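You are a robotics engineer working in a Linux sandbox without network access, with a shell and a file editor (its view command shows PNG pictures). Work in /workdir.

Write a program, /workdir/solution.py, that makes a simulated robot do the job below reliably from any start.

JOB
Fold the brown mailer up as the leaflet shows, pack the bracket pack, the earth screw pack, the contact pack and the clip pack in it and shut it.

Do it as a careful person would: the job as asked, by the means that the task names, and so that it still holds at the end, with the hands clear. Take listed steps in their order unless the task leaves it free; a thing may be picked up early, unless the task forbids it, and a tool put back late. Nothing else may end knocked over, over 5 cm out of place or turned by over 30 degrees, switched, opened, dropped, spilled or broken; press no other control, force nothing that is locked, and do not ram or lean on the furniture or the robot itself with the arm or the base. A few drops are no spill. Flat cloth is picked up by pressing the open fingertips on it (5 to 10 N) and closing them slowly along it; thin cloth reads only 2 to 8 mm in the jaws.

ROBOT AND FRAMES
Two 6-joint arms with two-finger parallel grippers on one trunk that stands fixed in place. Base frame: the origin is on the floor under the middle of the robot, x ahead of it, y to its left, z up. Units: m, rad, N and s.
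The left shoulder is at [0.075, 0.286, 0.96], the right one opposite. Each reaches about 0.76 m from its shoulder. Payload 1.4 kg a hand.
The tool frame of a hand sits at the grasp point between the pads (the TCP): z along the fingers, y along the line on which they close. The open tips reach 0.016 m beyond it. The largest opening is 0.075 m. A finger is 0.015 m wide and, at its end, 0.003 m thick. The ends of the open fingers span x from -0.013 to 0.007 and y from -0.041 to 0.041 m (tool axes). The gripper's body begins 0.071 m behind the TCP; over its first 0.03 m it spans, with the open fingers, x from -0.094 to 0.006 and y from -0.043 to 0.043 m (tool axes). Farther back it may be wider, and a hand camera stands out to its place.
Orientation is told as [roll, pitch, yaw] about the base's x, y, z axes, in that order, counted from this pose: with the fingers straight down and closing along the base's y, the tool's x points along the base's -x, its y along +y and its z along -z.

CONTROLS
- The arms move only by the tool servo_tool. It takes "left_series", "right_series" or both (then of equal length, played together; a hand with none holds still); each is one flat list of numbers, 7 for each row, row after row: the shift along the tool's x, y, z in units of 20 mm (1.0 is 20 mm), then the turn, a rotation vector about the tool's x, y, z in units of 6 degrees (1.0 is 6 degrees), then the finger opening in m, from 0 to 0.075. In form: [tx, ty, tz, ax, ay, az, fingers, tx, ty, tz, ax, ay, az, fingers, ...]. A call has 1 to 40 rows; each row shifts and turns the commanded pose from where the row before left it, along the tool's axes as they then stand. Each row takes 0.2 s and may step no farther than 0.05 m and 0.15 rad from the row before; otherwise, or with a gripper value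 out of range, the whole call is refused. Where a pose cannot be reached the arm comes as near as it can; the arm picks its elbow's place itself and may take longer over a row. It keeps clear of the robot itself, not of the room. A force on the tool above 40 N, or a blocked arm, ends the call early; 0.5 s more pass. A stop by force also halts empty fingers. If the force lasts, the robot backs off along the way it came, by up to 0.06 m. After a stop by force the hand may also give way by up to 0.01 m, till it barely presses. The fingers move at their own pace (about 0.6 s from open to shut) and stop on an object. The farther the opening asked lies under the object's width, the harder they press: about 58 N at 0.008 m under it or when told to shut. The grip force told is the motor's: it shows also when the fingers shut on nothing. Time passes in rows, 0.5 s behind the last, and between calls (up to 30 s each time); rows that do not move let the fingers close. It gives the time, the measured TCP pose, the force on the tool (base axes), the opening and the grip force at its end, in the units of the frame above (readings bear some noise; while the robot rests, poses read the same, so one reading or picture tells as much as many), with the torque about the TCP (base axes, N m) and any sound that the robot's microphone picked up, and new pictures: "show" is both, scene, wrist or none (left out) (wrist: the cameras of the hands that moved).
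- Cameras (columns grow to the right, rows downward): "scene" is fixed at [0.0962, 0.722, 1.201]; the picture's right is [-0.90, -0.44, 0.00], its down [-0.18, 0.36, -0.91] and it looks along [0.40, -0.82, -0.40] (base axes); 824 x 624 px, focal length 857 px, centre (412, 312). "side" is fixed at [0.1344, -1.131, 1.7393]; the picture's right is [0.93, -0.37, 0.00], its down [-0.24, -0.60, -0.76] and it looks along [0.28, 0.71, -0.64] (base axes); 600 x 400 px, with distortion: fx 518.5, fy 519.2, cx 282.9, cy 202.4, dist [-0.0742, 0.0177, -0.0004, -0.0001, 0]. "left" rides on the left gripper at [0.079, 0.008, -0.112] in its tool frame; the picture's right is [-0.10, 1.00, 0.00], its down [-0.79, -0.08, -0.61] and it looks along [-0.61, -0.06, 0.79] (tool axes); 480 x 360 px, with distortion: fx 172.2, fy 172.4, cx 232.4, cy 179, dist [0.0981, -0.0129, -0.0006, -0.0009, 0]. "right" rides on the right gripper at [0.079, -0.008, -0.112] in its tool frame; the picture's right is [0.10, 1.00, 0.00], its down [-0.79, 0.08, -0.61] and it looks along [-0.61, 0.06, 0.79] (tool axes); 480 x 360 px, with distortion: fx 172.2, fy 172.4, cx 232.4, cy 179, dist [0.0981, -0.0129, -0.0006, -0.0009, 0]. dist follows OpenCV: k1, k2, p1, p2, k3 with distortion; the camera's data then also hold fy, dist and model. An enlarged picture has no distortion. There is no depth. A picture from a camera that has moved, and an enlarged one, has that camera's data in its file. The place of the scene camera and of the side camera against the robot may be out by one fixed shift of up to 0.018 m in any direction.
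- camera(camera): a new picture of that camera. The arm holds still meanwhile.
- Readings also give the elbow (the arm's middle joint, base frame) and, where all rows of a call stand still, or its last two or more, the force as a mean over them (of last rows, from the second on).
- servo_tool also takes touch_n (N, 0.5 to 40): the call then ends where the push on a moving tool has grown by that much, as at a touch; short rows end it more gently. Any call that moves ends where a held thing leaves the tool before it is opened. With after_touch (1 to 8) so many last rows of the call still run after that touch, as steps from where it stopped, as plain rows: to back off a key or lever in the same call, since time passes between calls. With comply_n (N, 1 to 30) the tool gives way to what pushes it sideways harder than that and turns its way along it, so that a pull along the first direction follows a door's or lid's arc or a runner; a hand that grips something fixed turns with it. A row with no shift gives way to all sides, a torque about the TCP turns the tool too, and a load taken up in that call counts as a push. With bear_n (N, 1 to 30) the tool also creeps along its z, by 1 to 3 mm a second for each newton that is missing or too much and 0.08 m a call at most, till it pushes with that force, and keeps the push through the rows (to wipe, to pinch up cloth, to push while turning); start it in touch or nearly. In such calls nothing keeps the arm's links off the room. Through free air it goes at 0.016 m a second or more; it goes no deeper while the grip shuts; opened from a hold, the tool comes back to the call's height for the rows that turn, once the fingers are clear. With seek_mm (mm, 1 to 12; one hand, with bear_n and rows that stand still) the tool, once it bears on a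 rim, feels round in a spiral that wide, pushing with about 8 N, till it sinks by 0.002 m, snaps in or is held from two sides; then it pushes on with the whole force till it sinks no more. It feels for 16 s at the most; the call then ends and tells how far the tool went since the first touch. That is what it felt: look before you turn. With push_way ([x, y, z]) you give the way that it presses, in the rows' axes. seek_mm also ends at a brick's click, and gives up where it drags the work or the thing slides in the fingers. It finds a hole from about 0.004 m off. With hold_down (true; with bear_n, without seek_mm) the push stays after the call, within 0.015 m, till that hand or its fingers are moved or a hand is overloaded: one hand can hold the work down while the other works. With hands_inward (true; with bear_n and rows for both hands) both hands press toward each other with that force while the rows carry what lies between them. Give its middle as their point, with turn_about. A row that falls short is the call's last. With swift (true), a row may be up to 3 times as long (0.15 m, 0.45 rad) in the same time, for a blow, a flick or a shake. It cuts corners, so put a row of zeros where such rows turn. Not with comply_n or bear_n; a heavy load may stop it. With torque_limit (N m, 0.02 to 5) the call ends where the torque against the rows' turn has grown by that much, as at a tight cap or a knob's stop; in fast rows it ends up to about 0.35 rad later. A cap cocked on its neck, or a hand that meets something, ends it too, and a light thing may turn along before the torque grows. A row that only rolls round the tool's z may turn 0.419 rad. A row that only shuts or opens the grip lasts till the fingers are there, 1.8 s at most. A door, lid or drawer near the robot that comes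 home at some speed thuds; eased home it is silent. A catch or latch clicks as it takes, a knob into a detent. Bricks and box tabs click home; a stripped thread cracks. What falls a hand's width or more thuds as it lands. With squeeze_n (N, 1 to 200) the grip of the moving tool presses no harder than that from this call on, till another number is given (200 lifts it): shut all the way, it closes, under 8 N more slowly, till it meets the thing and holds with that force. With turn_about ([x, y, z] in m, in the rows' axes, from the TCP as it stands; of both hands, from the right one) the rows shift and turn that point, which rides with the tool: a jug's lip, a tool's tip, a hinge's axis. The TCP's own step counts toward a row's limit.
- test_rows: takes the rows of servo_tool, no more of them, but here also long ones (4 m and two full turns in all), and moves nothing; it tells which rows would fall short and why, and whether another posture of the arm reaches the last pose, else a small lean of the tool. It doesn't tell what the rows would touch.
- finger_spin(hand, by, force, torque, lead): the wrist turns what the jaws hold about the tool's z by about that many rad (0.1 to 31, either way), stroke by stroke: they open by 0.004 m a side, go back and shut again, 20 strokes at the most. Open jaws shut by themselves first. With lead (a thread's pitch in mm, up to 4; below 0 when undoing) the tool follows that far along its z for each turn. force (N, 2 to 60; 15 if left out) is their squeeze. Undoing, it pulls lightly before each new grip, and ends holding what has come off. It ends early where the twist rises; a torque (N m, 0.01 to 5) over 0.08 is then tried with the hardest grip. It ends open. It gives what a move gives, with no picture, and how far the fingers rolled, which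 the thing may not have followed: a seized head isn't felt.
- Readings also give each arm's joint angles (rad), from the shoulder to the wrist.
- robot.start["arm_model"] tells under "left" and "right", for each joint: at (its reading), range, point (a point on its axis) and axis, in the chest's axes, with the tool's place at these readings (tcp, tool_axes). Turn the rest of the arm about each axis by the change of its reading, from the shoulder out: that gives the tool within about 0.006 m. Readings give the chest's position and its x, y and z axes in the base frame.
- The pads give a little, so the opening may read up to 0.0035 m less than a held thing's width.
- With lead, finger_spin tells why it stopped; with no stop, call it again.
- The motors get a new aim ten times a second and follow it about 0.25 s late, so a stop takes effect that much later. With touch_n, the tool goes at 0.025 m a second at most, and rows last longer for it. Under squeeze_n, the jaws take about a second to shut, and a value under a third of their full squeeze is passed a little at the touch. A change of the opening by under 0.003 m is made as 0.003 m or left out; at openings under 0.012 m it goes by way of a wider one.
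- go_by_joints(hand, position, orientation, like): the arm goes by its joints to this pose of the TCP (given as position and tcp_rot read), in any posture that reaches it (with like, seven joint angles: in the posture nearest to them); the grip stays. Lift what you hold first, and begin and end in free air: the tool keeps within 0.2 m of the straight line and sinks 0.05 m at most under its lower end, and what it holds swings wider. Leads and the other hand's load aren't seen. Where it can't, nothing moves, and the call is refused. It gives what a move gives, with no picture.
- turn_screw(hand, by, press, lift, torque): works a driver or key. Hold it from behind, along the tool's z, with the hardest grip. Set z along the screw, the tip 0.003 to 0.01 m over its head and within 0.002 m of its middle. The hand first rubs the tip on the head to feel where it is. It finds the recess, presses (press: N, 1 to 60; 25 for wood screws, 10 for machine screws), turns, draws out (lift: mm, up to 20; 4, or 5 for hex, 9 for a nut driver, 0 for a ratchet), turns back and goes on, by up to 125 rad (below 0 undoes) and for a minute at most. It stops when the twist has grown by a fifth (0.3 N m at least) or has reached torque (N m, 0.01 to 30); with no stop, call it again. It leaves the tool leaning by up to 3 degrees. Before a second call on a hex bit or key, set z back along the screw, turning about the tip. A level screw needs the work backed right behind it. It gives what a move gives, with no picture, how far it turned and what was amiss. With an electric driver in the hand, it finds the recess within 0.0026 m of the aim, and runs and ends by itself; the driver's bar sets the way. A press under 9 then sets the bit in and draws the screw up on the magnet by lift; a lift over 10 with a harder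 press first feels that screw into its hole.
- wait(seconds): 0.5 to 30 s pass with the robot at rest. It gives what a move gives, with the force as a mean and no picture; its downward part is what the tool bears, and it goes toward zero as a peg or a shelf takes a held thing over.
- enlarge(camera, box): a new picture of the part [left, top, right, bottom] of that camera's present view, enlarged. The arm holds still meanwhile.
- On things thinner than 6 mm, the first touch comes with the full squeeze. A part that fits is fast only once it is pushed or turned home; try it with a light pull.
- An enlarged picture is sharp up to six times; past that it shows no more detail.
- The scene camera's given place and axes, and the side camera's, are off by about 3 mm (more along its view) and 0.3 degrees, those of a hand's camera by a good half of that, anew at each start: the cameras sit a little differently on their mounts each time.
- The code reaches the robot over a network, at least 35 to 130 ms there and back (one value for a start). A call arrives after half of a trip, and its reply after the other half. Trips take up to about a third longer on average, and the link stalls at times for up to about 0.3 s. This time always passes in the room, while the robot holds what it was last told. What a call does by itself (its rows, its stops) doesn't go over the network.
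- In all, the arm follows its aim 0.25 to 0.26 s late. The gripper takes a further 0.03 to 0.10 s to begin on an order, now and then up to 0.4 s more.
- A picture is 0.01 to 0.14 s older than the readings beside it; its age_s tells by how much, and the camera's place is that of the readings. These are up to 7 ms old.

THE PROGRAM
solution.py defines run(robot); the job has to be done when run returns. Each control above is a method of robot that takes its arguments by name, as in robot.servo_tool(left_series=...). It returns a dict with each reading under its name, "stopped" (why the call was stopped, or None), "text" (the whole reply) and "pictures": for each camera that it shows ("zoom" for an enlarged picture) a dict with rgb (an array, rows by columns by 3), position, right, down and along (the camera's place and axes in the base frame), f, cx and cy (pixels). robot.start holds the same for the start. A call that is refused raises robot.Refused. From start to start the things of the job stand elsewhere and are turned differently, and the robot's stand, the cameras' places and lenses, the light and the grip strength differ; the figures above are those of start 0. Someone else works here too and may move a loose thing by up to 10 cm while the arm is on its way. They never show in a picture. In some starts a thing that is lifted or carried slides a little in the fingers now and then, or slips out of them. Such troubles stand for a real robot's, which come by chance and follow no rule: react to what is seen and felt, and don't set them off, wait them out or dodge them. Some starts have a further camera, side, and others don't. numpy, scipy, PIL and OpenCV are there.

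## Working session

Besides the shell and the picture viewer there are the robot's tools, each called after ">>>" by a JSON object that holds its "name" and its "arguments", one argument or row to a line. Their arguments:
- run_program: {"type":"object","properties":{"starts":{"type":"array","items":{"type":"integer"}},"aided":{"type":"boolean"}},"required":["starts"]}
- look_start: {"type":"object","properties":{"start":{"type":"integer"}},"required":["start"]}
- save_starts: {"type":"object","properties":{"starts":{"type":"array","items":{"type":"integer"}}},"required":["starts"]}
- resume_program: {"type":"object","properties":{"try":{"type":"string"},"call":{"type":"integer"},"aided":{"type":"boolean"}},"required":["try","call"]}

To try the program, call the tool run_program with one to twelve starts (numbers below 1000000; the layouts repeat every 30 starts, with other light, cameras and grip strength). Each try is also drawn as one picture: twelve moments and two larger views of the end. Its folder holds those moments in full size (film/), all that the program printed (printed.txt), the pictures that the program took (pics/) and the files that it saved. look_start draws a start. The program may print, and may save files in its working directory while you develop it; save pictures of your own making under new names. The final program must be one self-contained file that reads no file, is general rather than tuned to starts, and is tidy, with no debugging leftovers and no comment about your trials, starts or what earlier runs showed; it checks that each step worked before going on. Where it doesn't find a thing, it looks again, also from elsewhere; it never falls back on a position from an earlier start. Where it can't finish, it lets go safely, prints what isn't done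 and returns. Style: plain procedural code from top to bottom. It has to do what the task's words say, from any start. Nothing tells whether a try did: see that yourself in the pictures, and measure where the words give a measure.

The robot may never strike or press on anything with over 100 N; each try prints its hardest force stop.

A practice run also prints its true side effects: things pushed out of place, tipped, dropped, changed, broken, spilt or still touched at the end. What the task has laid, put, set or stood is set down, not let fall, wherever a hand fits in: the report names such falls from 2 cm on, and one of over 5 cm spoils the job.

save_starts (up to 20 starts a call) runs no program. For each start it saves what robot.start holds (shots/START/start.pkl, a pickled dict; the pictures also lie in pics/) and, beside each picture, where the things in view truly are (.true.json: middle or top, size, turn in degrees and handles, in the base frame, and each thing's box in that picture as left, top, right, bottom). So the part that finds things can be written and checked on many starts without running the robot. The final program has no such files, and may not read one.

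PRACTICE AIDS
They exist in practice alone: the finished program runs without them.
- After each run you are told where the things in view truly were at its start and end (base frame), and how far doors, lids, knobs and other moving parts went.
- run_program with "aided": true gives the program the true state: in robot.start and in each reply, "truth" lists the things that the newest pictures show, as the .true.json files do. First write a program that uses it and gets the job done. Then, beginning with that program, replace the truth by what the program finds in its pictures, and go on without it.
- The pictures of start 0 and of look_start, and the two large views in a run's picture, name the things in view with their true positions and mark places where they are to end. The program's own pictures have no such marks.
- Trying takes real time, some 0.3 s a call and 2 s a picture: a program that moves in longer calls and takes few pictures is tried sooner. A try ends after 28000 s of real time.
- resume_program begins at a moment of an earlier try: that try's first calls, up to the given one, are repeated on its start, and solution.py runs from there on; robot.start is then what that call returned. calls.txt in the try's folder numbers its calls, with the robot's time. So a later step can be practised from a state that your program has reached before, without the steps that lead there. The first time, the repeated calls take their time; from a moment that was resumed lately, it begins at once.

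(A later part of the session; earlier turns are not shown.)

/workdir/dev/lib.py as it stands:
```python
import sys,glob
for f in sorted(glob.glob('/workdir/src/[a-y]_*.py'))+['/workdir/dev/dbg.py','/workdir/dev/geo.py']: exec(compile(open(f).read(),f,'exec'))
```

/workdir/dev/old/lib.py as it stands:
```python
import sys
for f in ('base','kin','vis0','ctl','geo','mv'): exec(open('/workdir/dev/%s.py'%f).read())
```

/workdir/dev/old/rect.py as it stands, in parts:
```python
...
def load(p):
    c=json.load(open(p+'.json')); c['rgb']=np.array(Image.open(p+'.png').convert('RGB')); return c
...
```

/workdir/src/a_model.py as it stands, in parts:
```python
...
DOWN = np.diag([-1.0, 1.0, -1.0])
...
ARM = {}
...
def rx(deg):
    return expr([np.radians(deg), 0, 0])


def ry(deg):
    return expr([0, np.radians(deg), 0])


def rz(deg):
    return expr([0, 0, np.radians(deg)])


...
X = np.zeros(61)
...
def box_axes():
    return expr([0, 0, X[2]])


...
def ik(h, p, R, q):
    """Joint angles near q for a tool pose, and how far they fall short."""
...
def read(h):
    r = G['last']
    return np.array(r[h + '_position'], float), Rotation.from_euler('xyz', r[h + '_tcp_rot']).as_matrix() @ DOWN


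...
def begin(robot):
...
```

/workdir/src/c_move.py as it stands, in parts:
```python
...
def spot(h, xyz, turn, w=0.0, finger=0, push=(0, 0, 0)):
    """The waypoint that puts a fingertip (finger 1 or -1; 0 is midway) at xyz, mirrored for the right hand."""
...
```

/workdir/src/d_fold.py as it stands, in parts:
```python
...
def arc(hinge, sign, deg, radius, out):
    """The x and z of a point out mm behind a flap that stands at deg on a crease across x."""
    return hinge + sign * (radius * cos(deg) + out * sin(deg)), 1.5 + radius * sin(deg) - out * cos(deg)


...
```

```bash
cd /workdir; cat > /tmp/r.py <<'E'
exec(open('/workdir/dev/lib.py').read())
st=pickle.load(open('/workdir/shots/20/start.pkl','rb'))
class Rb: start=st
begin(Rb)
h='left'; lo,hi=ARM[h]['range'].T; lo=lo.copy(); lo[2]=.3
def pose(deg,psi,r=205):
    x,z=arc(61.5,1,deg,r,0)
    return spot(h,(x,62,z),box_axes()@ry(-deg)@rz(psi)@rx(-90)@DOWN,0)
rng=np.random.default_rng(0)
def best(p,R):
    b=(-1,None)
    for q0 in ([0,1.2,1.2,0,.3,0],[0,1.2,1.5,-1,.4,1],[.3,.3,2.3,0,.8,0],[.8,.3,2.6,0,1.2,-1]):
        q,e=ik(h,p,R,np.array(q0,float))
        m=min((q-lo).min(),(hi-q).min()) if e<1e-3 else -1
        if m>b[0]: b=(m,q)
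    return b
for box in ((.39,0,0),(.37,-.03,10),(.39,0,20),(.39,-.04,20),(.39,0,30),(.42,0,30)):
  X[:3]=box[0],box[1],np.radians(box[2]); print(box, 'psi', list(range(20,-81,-10)))
  for deg in (20,30,45,60,90,120,145):
    print('  %3d'%deg,' '.join('%4.2f'%m if m>0 else '  . ' for m in (best(*pose(deg,psi)[:2])[0] for psi in range(20,-81,-10))))
E
python /tmp/r.py
```

```text
(0.39, 0, 0) psi [20, 10, 0, -10, -20, -30, -40, -50, -60, -70, -80]
   20 0.34   .    .    .    .    .    .    .    .    .    . 
   30 0.23 0.22   .    .    .    .    .    .    .    .    . 
   45   .  0.14 0.06   .    .    .    .    .    .    .    . 
   60   .    .  0.07 0.12   .    .    .    .    .    .    . 
   90   .    .  0.11 0.21 0.37 0.54 0.67 0.53 0.38 0.22 0.03
  120   .    .  0.02 0.34 0.43 0.49 0.56 0.65 0.75 0.88 0.99
  145   .    .    .    .    .    .    .  0.04 0.17 0.32 0.50
(0.37, -0.03, 10) psi [20, 10, 0, -10, -20, -30, -40, -50, -60, -70, -80]
   20 0.13 0.33 0.21 0.07   .    .    .    .    .    .    . 
   30 0.00 0.22 0.22 0.10   .    .    .    .    .    .    . 
   45   .  0.06 0.24 0.16   .    .    .    .    .    .    . 
   60   .    .  0.27 0.24 0.30 0.35   .    .    .    .    . 
   90   .    .  0.31 0.44 0.55 0.69 0.84 0.79 0.58 0.38 0.15
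  120   .    .    .  0.21 0.28 0.38 0.51 0.65 0.82 0.99 0.84
  145   .    .    .    .    .  0.04 0.14 0.28 0.46 0.64 0.59
(0.39, 0, 20) psi [20, 10, 0, -10, -20, -30, -40, -50, -60, -70, -80]
   20 0.00 0.19 0.26 0.11   .    .    .    .    .    .    . 
   30   .  0.11 0.27 0.14   .    .    .    .    .    .    . 
   45   .    .  0.29 0.21 0.23   .    .    .    .    .    . 
   60   .    .  0.33 0.29 0.33 0.43 0.23   .    .    .    . 
   90   .    .  0.26 0.53 0.63 0.76 0.90 0.87 0.66 0.44 0.21
  120   .    .    .  0.14 0.23 0.35 0.49 0.65 0.83 1.01 0.77
  145   .    .    .    .    .  0.09 0.21 0.38 0.58 0.58 0.57
(0.39, -0.04, 20) psi [20, 10, 0, -10, -20, -30, -40, -50, -60, -70, -80]
   20 0.03 0.21 0.34 0.18   .    .    .    .    .    .    . 
   30   .  0.14 0.35 0.21 0.16   .    .    .    .    .    . 
   45   .  0.03 0.38 0.28 0.26   .    .    .    .    .    . 
   60   .    .  0.39 0.37 0.39 0.46 0.36   .    .    .    . 
   90   .    .  0.28 0.65 0.73 0.84 0.97 0.91 0.66 0.41 0.13
  120   .    .    .  0.23 0.32 0.45 0.60 0.77 0.96 0.96 0.70
  145   .    .    .    .    .  0.24 0.37 0.54 0.63 0.58 0.57
(0.39, 0, 30) psi [20, 10, 0, -10, -20, -30, -40, -50, -60, -70, -80]
   20   .    .  0.24 0.20 0.10   .    .    .    .    .    . 
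   30   .    .  0.24 0.24 0.17   .    .    .    .    .    . 
   45   .    .  0.25 0.32 0.29 0.34 0.12   .    .    .    . 
   60   .    .  0.25 0.42 0.42 0.49 0.58 0.31   .    .    . 
   90   .    .  0.20 0.47 0.62 0.79 0.98 0.99 0.75 0.52 0.27
  120   .    .    .  0.11 0.22 0.37 0.54 0.73 0.93 0.89 0.62
  145   .    .    .    .    .  0.26 0.42 0.58 0.54 0.54 0.57
(0.42, 0, 30) psi [20, 10, 0, -10, -20, -30, -40, -50, -60, -70, -80]
   20   .  0.11 0.35 0.21 0.11   .    .    .    .    .    . 
   30   .  0.05 0.35 0.25 0.17   .    .    .    .    .    . 
   45   .    .  0.34 0.32 0.29 0.34   .    .    .    .    . 
   60   .    .  0.32 0.42 0.42 0.49 0.57 0.12   .    .    . 
   90   .    .  0.24 0.59 0.73 0.91 1.02 0.96 0.71 0.46 0.19
  120   .    .    .  0.20 0.30 0.44 0.60 0.78 0.99 0.91 0.64
  145   .    .    .    .    .  0.29 0.43 0.62 0.58 0.55 0.57
```

```bash
cd /workdir; ls; wc -l src/* dev/*.py
```

```text
dev
pics
runs
shots
solution.py
src
start0
  200 src/a_model.py
  215 src/b_see.py
  158 src/c_move.py
  143 src/d_fold.py
   76 dev/dbg.py
    6 dev/e13.py
   14 dev/e14.py
    8 dev/e15.py
   39 dev/geo.py
    2 dev/lib.py
    7 dev/mk.py
    7 dev/mont.py
  165 dev/osim.py
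 1040 total
```

```bash
cd /workdir; cat src/a_model.py src/c_move.py src/d_fold.py
```

```text
import cv2
import numpy as np
from scipy.spatial.transform import Rotation

HANDS = ('left', 'right')
SIDE = {'left': 1, 'right': -1}
OTHER = {'left': 'right', 'right': 'left'}
DOWN = np.diag([-1.0, 1.0, -1.0])
TABLE = 0.740
OPEN = 0.075
G = {}
ARM = {}


# ---------------------------------------------------------------- geometry

def expr(v):
    return cv2.Rodrigues(np.asarray(v, float))[0]


def logr(R):
    return Rotation.from_matrix(R).as_rotvec()


def rx(deg):
    return expr([np.radians(deg), 0, 0])


def ry(deg):
    return expr([0, np.radians(deg), 0])


def rz(deg):
    return expr([0, 0, np.radians(deg)])


def square(M):
    u, _, v = np.linalg.svd(np.array(M, float).T)
    return u @ v


# ---------------------------------------------------------------- the mailer
# Box frame, in mm: origin under the middle of the base, x towards the lid, y to the left.

def rect(x0, x1, y0, y1):
    return [(x0, y0), (x1, y0), (x1, y1), (x0, y1)]


def die_cut():
    """Each panel of the flat blank: parent, point and axis of its crease, outline."""
    tuck = [(244.2, 87), (282, 87), (293, 84), (301, 76), (304, 65)]
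    cut = {'base': (None, (0, 0), (0, 0, 1), rect(-61.5, 61.5, -103.2, 103.2)),
           'front wall': ('base', (-61.5, 0), (0, 1, 0), rect(-124.6, -61.5, -100, 100)),
           'back wall': ('base', (61.5, 0), (0, -1, 0), rect(61.5, 124.6, -100, 100)),
           'lid': ('back wall', (124.6, 0), (0, -1, 0), rect(124.6, 244.2, -92.3, 92.3)),
           'tuck flap': ('lid', (244.2, 0), (0, -1, 0), tuck + [(x, -y) for x, y in tuck[::-1]])}
    ear = [(65.5, 100), (122.8, 100), (121, 134), (107.5, 156.8), (69, 156.8), (65.5, 153)]
    wing = [(127, 92.2), (131, 106), (141, 120), (158, 133.5), (180, 146), (220.5, 146), (238.5, 92.2)]
    for h, g in SIDE.items():
        for name, parent, y0, outline in (
                ('front ear', 'front wall', 100, [(-x, y) for x, y in ear]),
                ('back ear', 'back wall', 100, ear),
                ('outer wall', 'base', 103.2, rect(-63.5, 63.5, 103.2, 166.3)),
                ('wall top', h + ' outer wall', 166.3, rect(-59.5, 59.5, 166.3, 173)),
                ('inner wall', h + ' wall top', 173, [(-59.5, 173), (59.5, 173), (56, 233.5), (-56, 233.5)]),
                ('lid wing', 'lid', 92.2, wing)):
            cut[h + ' ' + name] = (parent, (0, g * y0), (g, 0, 0), [(x, g * y) for x, y in outline])
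    return cut


PANELS = die_cut()

# The estimate X (covariance G['cov']): the base's x, y and yaw, the angle of each crease, and for each
# arm its joint offsets, its shift, its camera's mount and the slack left at its latest picture.
BOX = [0, 1, 2]
CREASE = {name: 2 + i for i, name in enumerate(PANELS) if i}
FIRST = {h: 19 + 21 * i for i, h in enumerate(HANDS)}
ARM_SIGMA = np.repeat([0.035, 0.035, 0.012, 0.0012, 0.003, 0.0006, 0.002], 3)
X = np.zeros(61)


def frames(x):
    """For each panel the rotation and shift that take its flat mid-plane (m) to the base frame."""
    out = {'base': (expr([0, 0, x[2]]), np.array([x[0], x[1], TABLE + 0.0015]))}
    for name, i in CREASE.items():
        parent, point, axis, _ = PANELS[name]
        R, t = out[parent]
        Q, c = expr(np.multiply(axis, x[i])), np.array([*point, 0]) / 1000
        out[name] = R @ Q, t + R @ (c - Q @ c)
    return out


def angle(name):
    return np.degrees(X[CREASE[name]])


def box_axes():
    return expr([0, 0, X[2]])


def to_world(xyz):
    return np.array([X[0], X[1], TABLE]) + box_axes() @ xyz / 1000


def to_box(p):
    return (p - [X[0], X[1], TABLE]) @ box_axes() * 1000


# ---------------------------------------------------------------- the arms

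JOINTS = [0, 1, 3, 4, 5, 6]
STIFFNESS = np.array([80, 80, 80, 10, 10, 10.0])
LAG = np.array([8, 27, 16, 24, 21, 15]) * 1e-3
PLAY = np.array([3, 2, 1, 3, 2.5, 3]) * 1e-3


def load_arms(start):
    chest = np.array(start['chest position'])
    for h in HANDS:
        m = start['arm_model'][h]
        axis = np.array(m['axis'])[JOINTS]
        ARM[h] = dict(at=np.array(m['at'])[JOINTS], range=np.array(m['range'])[JOINTS],
                      point=np.array(m['point'])[JOINTS] + chest, tcp=np.array(m['tcp']) + chest,
                      axis=axis / np.linalg.norm(axis, axis=1)[:, None], R=square(m['tool_axes']))


def fk(h, q, more=False):
    """Tool pose at these joint angles; with more, also the Jacobian and the joints' places."""
    a = ARM[h]
    R, t, axes, points = np.eye(3), np.zeros(3), [], []
    for w, c, d in zip(a['axis'], a['point'], q - a['at']):
        axes.append(R @ w)
        points.append(R @ c + t)
        Q = expr(w * d)
        R, t = R @ Q, t + R @ (c - Q @ c)
    p = R @ a['tcp'] + t
    if not more:
        return p, R @ a['R']
    axes, points = np.array(axes), np.array(points)
    return p, R @ a['R'], np.vstack([np.cross(axes, p - points).T, axes.T]), points


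def ik(h, p, R, q):
    """Joint angles near q for a tool pose, and how far they fall short."""
    for _ in range(60):
        p0, R0, J, _ = fk(h, q, True)
        e = np.r_[p - p0, 0.2 * logr(R @ R0.T)]
        if np.linalg.norm(e) < 2e-5:
            break
        J[3:] *= 0.2
        d = np.linalg.solve(J.T @ J + 1e-5 * np.eye(6), J.T @ e)
        q = np.clip(q + d / max(1, np.abs(d).max() / 0.3), *ARM[h]['range'].T)
    return q, np.linalg.norm(e)


def read(h):
    r = G['last']
    return np.array(r[h + '_position'], float), Rotation.from_euler('xyz', r[h + '_tcp_rot']).as_matrix() @ DOWN


def motor(h):
    return ik(h, *read(h), np.array(G['last'][h + '_joint angles'])[JOINTS])[0]


def true_pose(h, q, x=X):
    """Where the tool really is at these motor angles."""
    e = x[FIRST[h]:]
    p, R = fk(h, q + e[:6] - PLAY * ARM[h]['way'])
    return p + e[6:9] + e[15:18], expr(e[18:21]) @ R


def motor_for(h, p, R, q):
    e = X[FIRST[h]:]
    slack = e[:6] - PLAY * ARM[h]['way']
    q, short = ik(h, p - e[6:9] - e[15:18], expr(-e[18:21]) @ R, q + slack)
    return q - slack, short


def where(h):
    return true_pose(h, motor(h))


def aim(h):
    return true_pose(h, ARM[h]['q'])


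def call(name, **args):
    reply = getattr(G['robot'], name)(**args)
    G['last'].update(reply)
    return reply


def begin(robot):
    G.update(robot=robot, last=dict(robot.start))
    load_arms(robot.start)
    X[:] = 0
    G['cov'] = np.diag(np.r_[0.02, 0.02, 0.05, [0.003] * 16, ARM_SIGMA, ARM_SIGMA] ** 2)
    for h, a in ARM.items():
        a.update(cmd=read(h), q=motor(h), way=np.zeros(6), bias=np.zeros(6), lag=LAG, load=np.zeros(6), push=np.zeros(4),
                 w=min(OPEN, robot.start[h + '_gripper_width']))


# ---------------------------------------------------------------- moving
# A waypoint is (position, rotation, opening, push). The push is a force (N, base axes) at a fingertip,
# followed by that tip's place across the tool; it is made by aiming the soft joints beyond the pose.

NO_PUSH = np.zeros(4)


def between(a, b, n):
    turn = logr(a[1].T @ b[1])
    return [(a[0] + (b[0] - a[0]) * i / n, a[1] @ expr(turn * i / n)) for i in range(1, n + 1)]


def steps_between(a, b, step, turn):
    return int(np.ceil(max(np.linalg.norm(b[0] - a[0]) / step, np.linalg.norm(logr(a[1].T @ b[1])) / turn, 1)))


def send(commands, **options):
    """Plays each hand's list of commanded (position, rotation, opening). Tells whether it ran to its end."""
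    rows, poses = {h: [] for h in commands}, {h: [ARM[h]['cmd']] for h in commands}
    for i in range(max(map(len, commands.values()))):
        goal = {h: c[min(i, len(c) - 1)] for h, c in commands.items()}
        n = max(steps_between(poses[h][-1], goal[h], 0.048, 0.145) for h in commands)
        for h in commands:
            for p, R in between(poses[h][-1], goal[h], n):
                p0, R0 = poses[h][-1]
                rows[h].append([*((p - p0) @ R0 / 0.02), *(logr(R0.T @ R) / np.radians(6)), goal[h][2]])
                poses[h].append((p, R))
    for i in range(0, len(rows[h]), 40):
        reply = call('servo_tool', **{h + '_series': np.ravel(rows[h][i:i + 40]).tolist() for h in commands}, **options)
        if reply['stopped'] or 'out of reach' in reply['text'] or 'short by' in reply['text']:
            G['stop'] = reply['text']
            for h in commands:
                a = ARM[h]
                a.update(q=motor(h), load=np.zeros(6), push=NO_PUSH)
                a['cmd'] = fk(h, a['q'] + a['lag'] * a['way'] + a['bias'])
            return False
        for h in commands:
            ARM[h]['cmd'] = poses[h][i:i + 41][-1]
    return True


def command(h):
    """The pose to ask for, so that the arm gets to its aim against its friction and pushes as wanted."""
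    a = ARM[h]
    _, R, J, _ = fk(h, a['q'], True)
    force = a['push'][:3]
    torque = J.T @ np.r_[force, np.cross(R @ (-0.002, a['push'][3], 0.016), force)]
    return (*fk(h, a['q'] + a['lag'] * a['way'] + a['bias'] + a['load'] + torque / STIFFNESS), a['w'])


def plan(h, waypoints, step, turn, unload=False):
    a = ARM[h]
    path, last = [], (*aim(h), a['w'], a['push'])
    for b in waypoints:
        n = max(steps_between(last, b, step, turn), int(np.ceil(np.linalg.norm(b[3] - last[3]) / 4)))
        path += [(p, R, b[2], last[3] + (b[3] - last[3]) * (i + 1) / n) for i, (p, R) in enumerate(between(last, b, n))]
        last = b
    commands, load = [], a['load']
    for i, (p, R, w, push) in enumerate(path):
        q, short = motor_for(h, p, R, a['q'])
        G['short'] = max(G.get('short', 0), short)
        a.update(way=np.clip(a['way'] + (q - a['q']) / 0.003, -1, 1), q=q, w=w, push=push)
        if unload:
            a['load'] = load * (1 - (i + 1) / len(path))
        commands.append(command(h))
    return commands


def go(h, *waypoints, step=0.03, turn=0.13, unload=False, still=0, **options):
    commands = plan(h, waypoints, step, turn, unload)
    return send({h: commands + commands[-1:] * still}, **options)


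def go_both(waypoints, step=0.03, turn=0.13, **options):
    return send({h: plan(h, w, step, turn) for h, w in waypoints.items()}, **options)


def learn(h):
    """Learns from where the tool has come to rest, in free air, how far each joint trails its command."""
    a = ARM[h]
    error = np.clip(a['q'] - motor(h), -0.015, 0.015) * (np.abs(a['way']) > 0.9)
    a['bias'] = np.clip(a['bias'] + 0.3 * error, -0.025, 0.025)
    a['lag'] = np.clip(a['lag'] + 0.3 * error * a['way'], 0.3 * LAG, 1.7 * LAG)


def reach(h, *waypoints, step=0.03, tolerance=1.0):
    """Goes through free air and eases in at the last waypoint, to within tolerance (m) if it can."""
    a = ARM[h]
    commands = plan(h, waypoints, step, 0.13)
    before = commands[-2] if len(commands) > 1 else a['cmd']
    ease = between(before, commands[-1], 10)
    if not send({h: commands[:-1] + [(*ease[i], a['w']) for i in (5, 8, 9, 9)]}):
        return False
    learn(h)
    for _ in range(4):
        if np.linalg.norm(where(h)[0] - aim(h)[0]) < tolerance:
            break
        error = a['q'] - motor(h)
        a['way'] = np.where(np.abs(error) > 0.003, np.sign(error), a['way'])
        send({h: [command(h)] * 2})
        learn(h)
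    return True


def follow(h, waypoints, limit=6, step=0.015):
    """Goes from waypoint to waypoint against a load, adding up to limit newtons to keep to them."""
    a = ARM[h]
    for waypoint in waypoints:
        if not go(h, waypoint, step=step):
            return False
        load = a['load'] + 0.8 * (a['q'] - motor(h))
        J = fk(h, a['q'], True)[2][:3]
        force = np.linalg.norm(np.linalg.solve(J / STIFFNESS @ J.T, J @ load))
        a['load'] = load * min(1, limit / (force + 1e-6))
        note('follow', h)
    return True


def lean(h, roll, pitch, yaw):
    """A tool rotation told in the box frame for the left hand; the right hand's is its mirror image."""
    return box_axes() @ rx(SIDE[h] * roll) @ ry(pitch) @ rz(SIDE[h] * yaw) @ DOWN


def tip(h, finger, w):
    return np.array([-0.002, SIDE[h] * finger * (w / 2 + 0.0015), 0.015])


def spot(h, xyz, turn, w=0.0, finger=0, push=(0, 0, 0)):
    """The waypoint that puts a fingertip (finger 1 or -1; 0 is midway) at xyz, mirrored for the right hand."""
    mirror = np.array([1, SIDE[h], 1])
    R = turn if np.ndim(turn) == 2 else lean(h, *turn)
    t = tip(h, finger, w)
    corner = 0.004 * abs(R[2, 0]) + 0.0015 * abs(R[2, 1])
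    return to_world(mirror * xyz) + (0, 0, corner) - R @ t, R, w, np.r_[box_axes() @ (mirror * push), t[1]]


def tip_place(h, finger=0):
    p, R = where(h)
    return to_box(p + R @ tip(h, finger, G['last'][h + '_gripper_width'])) * (1, SIDE[h], 1)


def press(h, xy, turn, w=0.0, force=22, above=80):
    """Holds the card down on the table."""
    reach(h, spot(h, (*xy, above), turn, w), spot(h, (*xy, 14), turn, w), tolerance=0.003)
    go(h, spot(h, (*xy, 1), turn, w), step=0.004)
    ARM[h]['q'] = motor(h)
    go(h, (*aim(h), w, np.array([0, 0, -force, 0])))


def let_go(h, back=0.06, up=0.0):
    (p, R), w = aim(h), ARM[h]['w']
    go(h, (p, R, w, NO_PUSH), (p + (0, 0, 0.012), R, w, NO_PUSH), (p - back * R[:, 2] + (0, 0, 0.012 + up), R, w, NO_PUSH))


def parked(h):
    return np.array([0.3, SIDE[h] * 0.36, 0.98]), DOWN, OPEN, NO_PUSH


# ---------------------------------------------------------------- folding

def opening(h):
    return min(OPEN, G['last'][h + '_gripper_width'])


def cos(deg):
    return np.cos(np.radians(deg))


def sin(deg):
    return np.sin(np.radians(deg))


def pinch_fold(h, start, crease, outward, turn, outer, most, goal, length=63.0):
    """One fingertip holds the card down inside a crease while the other finger, beyond the flap's edge, folds it over.

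    The flap stands at start degrees; crease is a point on its crease and outward the way it pointed when flat. The hand
    rolls by most degrees and closes until the flap sticks or gets to goal degrees. Gives the angle that it got to."""
    gap = min(45, 70 - length * cos(start) - 1.5 * sin(start))
    first = np.interp(start, (0, 10, 40), (-3, -1, 3))
    axis = np.cross(box_axes() @ (outward[0], SIDE[h] * outward[1], 0), (0, 0, 1))

    def rolled(deg, z, w, force=0, asked=None):
        anchor = np.subtract(crease, np.multiply(outward, gap + 1.5))
        p, R, _, push = spot(h, (*anchor, z), expr(axis * np.radians(deg)) @ lean(h, *turn), w, -outer, (0, 0, -force))
        return p, R, w if asked is None else asked, push * (1, 1, 1, 0.7 if deg < -2 else 1)

    def width(fold, deg):
        radius = length if fold - deg < 90 else gap * sin(deg) / sin(fold - deg)
        return (gap * cos(deg) + radius * cos(fold - deg) + 1.5) / 1000

    height = length * sin(start)
    reach(h, rolled(first, height + 60, OPEN), rolled(first, height + 22, OPEN))
    look(h)
    reach(h, rolled(first, height + 11, OPEN), step=0.01, tolerance=0.002)
    note('above', h, -outer)
    go(h, rolled(first, 3, OPEN), step=0.008 if height > 10 else 0.003)
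    go(h, rolled(first, 3, OPEN, 16))
    note('down', h, -outer)
    flat = start < 8
    go(h, rolled(first, 3, 0.072, 20, 0.045 if flat else 0.06), still=5, squeeze_n=16 if flat else 11)
    note('squeeze', h, -outer)
    deg, least = first, max(0.006, width(goal, most))
    for _ in range(14):
        w, was = opening(h), deg
        if w < least + 0.002 or (start < 15 and w < 0.05):
            break
        deg = min(most, deg + 9)
        ran = go(h, rolled(deg, 3, w - 0.002, 22, max(least, w - 0.008)), turn=0.05, step=0.006)
        note('%.0f' % deg, h, -outer)
        if not ran or (was == most and opening(h) > w - 0.0025):
            break
    w = opening(h)
    call('wait', seconds=3)
    folds = np.arange(deg, 175)
    got = folds[np.argmin([abs(width(fold, deg) - w) for fold in folds])] if deg > 10 and w < 0.05 else deg + 8
    go(h, rolled(deg, 3, w, 12), *[rolled(deg, 3, v, 10) for v in np.arange(w + 0.005, OPEN, 0.005)], rolled(deg, 3, OPEN, 10),
       squeeze_n=200)
    note('open', h, -outer)
    p, R, _, _ = rolled(deg * 0.6, 3, OPEN)
    go(h, rolled(deg * 0.6, 3, OPEN, 10), (p, R, OPEN, NO_PUSH), (p - 0.08 * R[:, 2], R, OPEN, NO_PUSH))
    reach(h, rolled(5, 90, OPEN))
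    note('done', h, -outer)
    return got


def fold_front_wall(h='left'):
    for _ in range(10):
        start = angle('front wall')
        if start > 79:
            return True
        got = pinch_fold(h, start, (-61.5, 65), (-1, 0), (-22, 0, -90), -1, 40 if start > 40 else 44, 141)
        expect('front wall', max(start, 0.57 * (got - 9)), 12)
        for name in ('left front ear', 'right front ear'):
            expect(name, 0, 1 + 4 * (got > 125))
        disturb(3, 1)
        look(h)
    return False


def arc(hinge, sign, deg, radius, out):
    """The x and z of a point out mm behind a flap that stands at deg on a crease across x."""
    return hinge + sign * (radius * cos(deg) + out * sin(deg)), 1.5 + radius * sin(deg) - out * cos(deg)


def fold_back_wall(h='left', push=4.5):
    o = OTHER[h]

    def at(deg, y, out, roll, force=(0, 0, 0), w=0.06):
        x, z = arc(61.5, 1, deg, 200, out)
        R = box_axes() @ ry(-deg) @ rx(SIDE[h] * roll) @ ry(np.interp(deg, (0, 90, 150), (-40, 35, 20))) @ DOWN
        return spot(h, (x, y, z), R, w, 1, force)

    def normal(deg, force):
        return np.array([-force * sin(deg), 0, force * cos(deg)])

    reach(o, spot(o, (0, 35, 110), (-35, 0, -90), 0.045))
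    look(o)
    press(o, (0, 35), (-35, 0, -90), 0.045, force=26, above=110)
    note('hold', o)
    reach(h, spot(h, (100, 200, 150), (-10, -40, 0), 0.06), at(0, 96, -50, -8))
    look(h)
    reach(h, at(0, 96, -8, -8), tolerance=0.002)
    go(h, at(0, 96, 1.5, -8), at(0, 96, 1.5, -8, (0, 0, -2)), step=0.004)
    note('down', h, 1)
    go(h, at(0, 88.5, 1.5, -8, (0, -push / 2, -2)), at(0, 88.5, 1.5, -8, (0, -push, 0)), step=0.003)
    note('push', h, 1)

    def up(deg, force):
        return at(deg, 88.5, 1.5, -8, normal(deg, force) + (0, -push, 0))

    for deg in (3, 10, 20, 32):
        go(h, up(deg, 1.2), step=0.008)
        note(deg, h, 1)
    go(h, up(16, 0.3), at(14, 100, 1.5, -8), at(10, 112, 10, -25), at(6, 105, 17, -40))
    note('rest', h, 1)

    def behind(deg):
        return at(deg, 62, np.interp(deg, (6, 10, 90, 130), (17, 25, 22, 4)), np.interp(deg, (6, 30, 80, 150), (-40, -48, -55, -115)),
                  normal(deg, 1.0), np.interp(deg, (60, 110), (0.06, 0.03)))

    go(h, at(6, 75, 17, -40), behind(12), step=0.008)
    note('under', h, 1)
    for deg in (25, 45, 62, 76):
        go(h, behind(deg), step=0.015)
        note(deg, h, 1)
    go(h, behind(60), behind(42))
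    mark('b1')
    let_go(o, 0.1)
    turn = (-22, -10, 0)
    go(o, spot(o, (20, 200, 130), turn))
    note('free', h, 1)
    press(o, (20, 200), turn, force=22, above=130)
    note('hold', o)
    follow(h, [behind(deg) for deg in (55, 75, 92, 108, 120, 130, 140, 146, 150)], limit=2, step=0.025)
    call('wait', seconds=5)
    go(h, *[behind(deg) for deg in range(135, 59, -15)], step=0.025, unload=True)
    go(h, at(60, 180, 22, -55), spot(h, (0, 250, 170), (-30, 0, -60), OPEN))
    note('done', h)
    let_go(o, 0.1)
```

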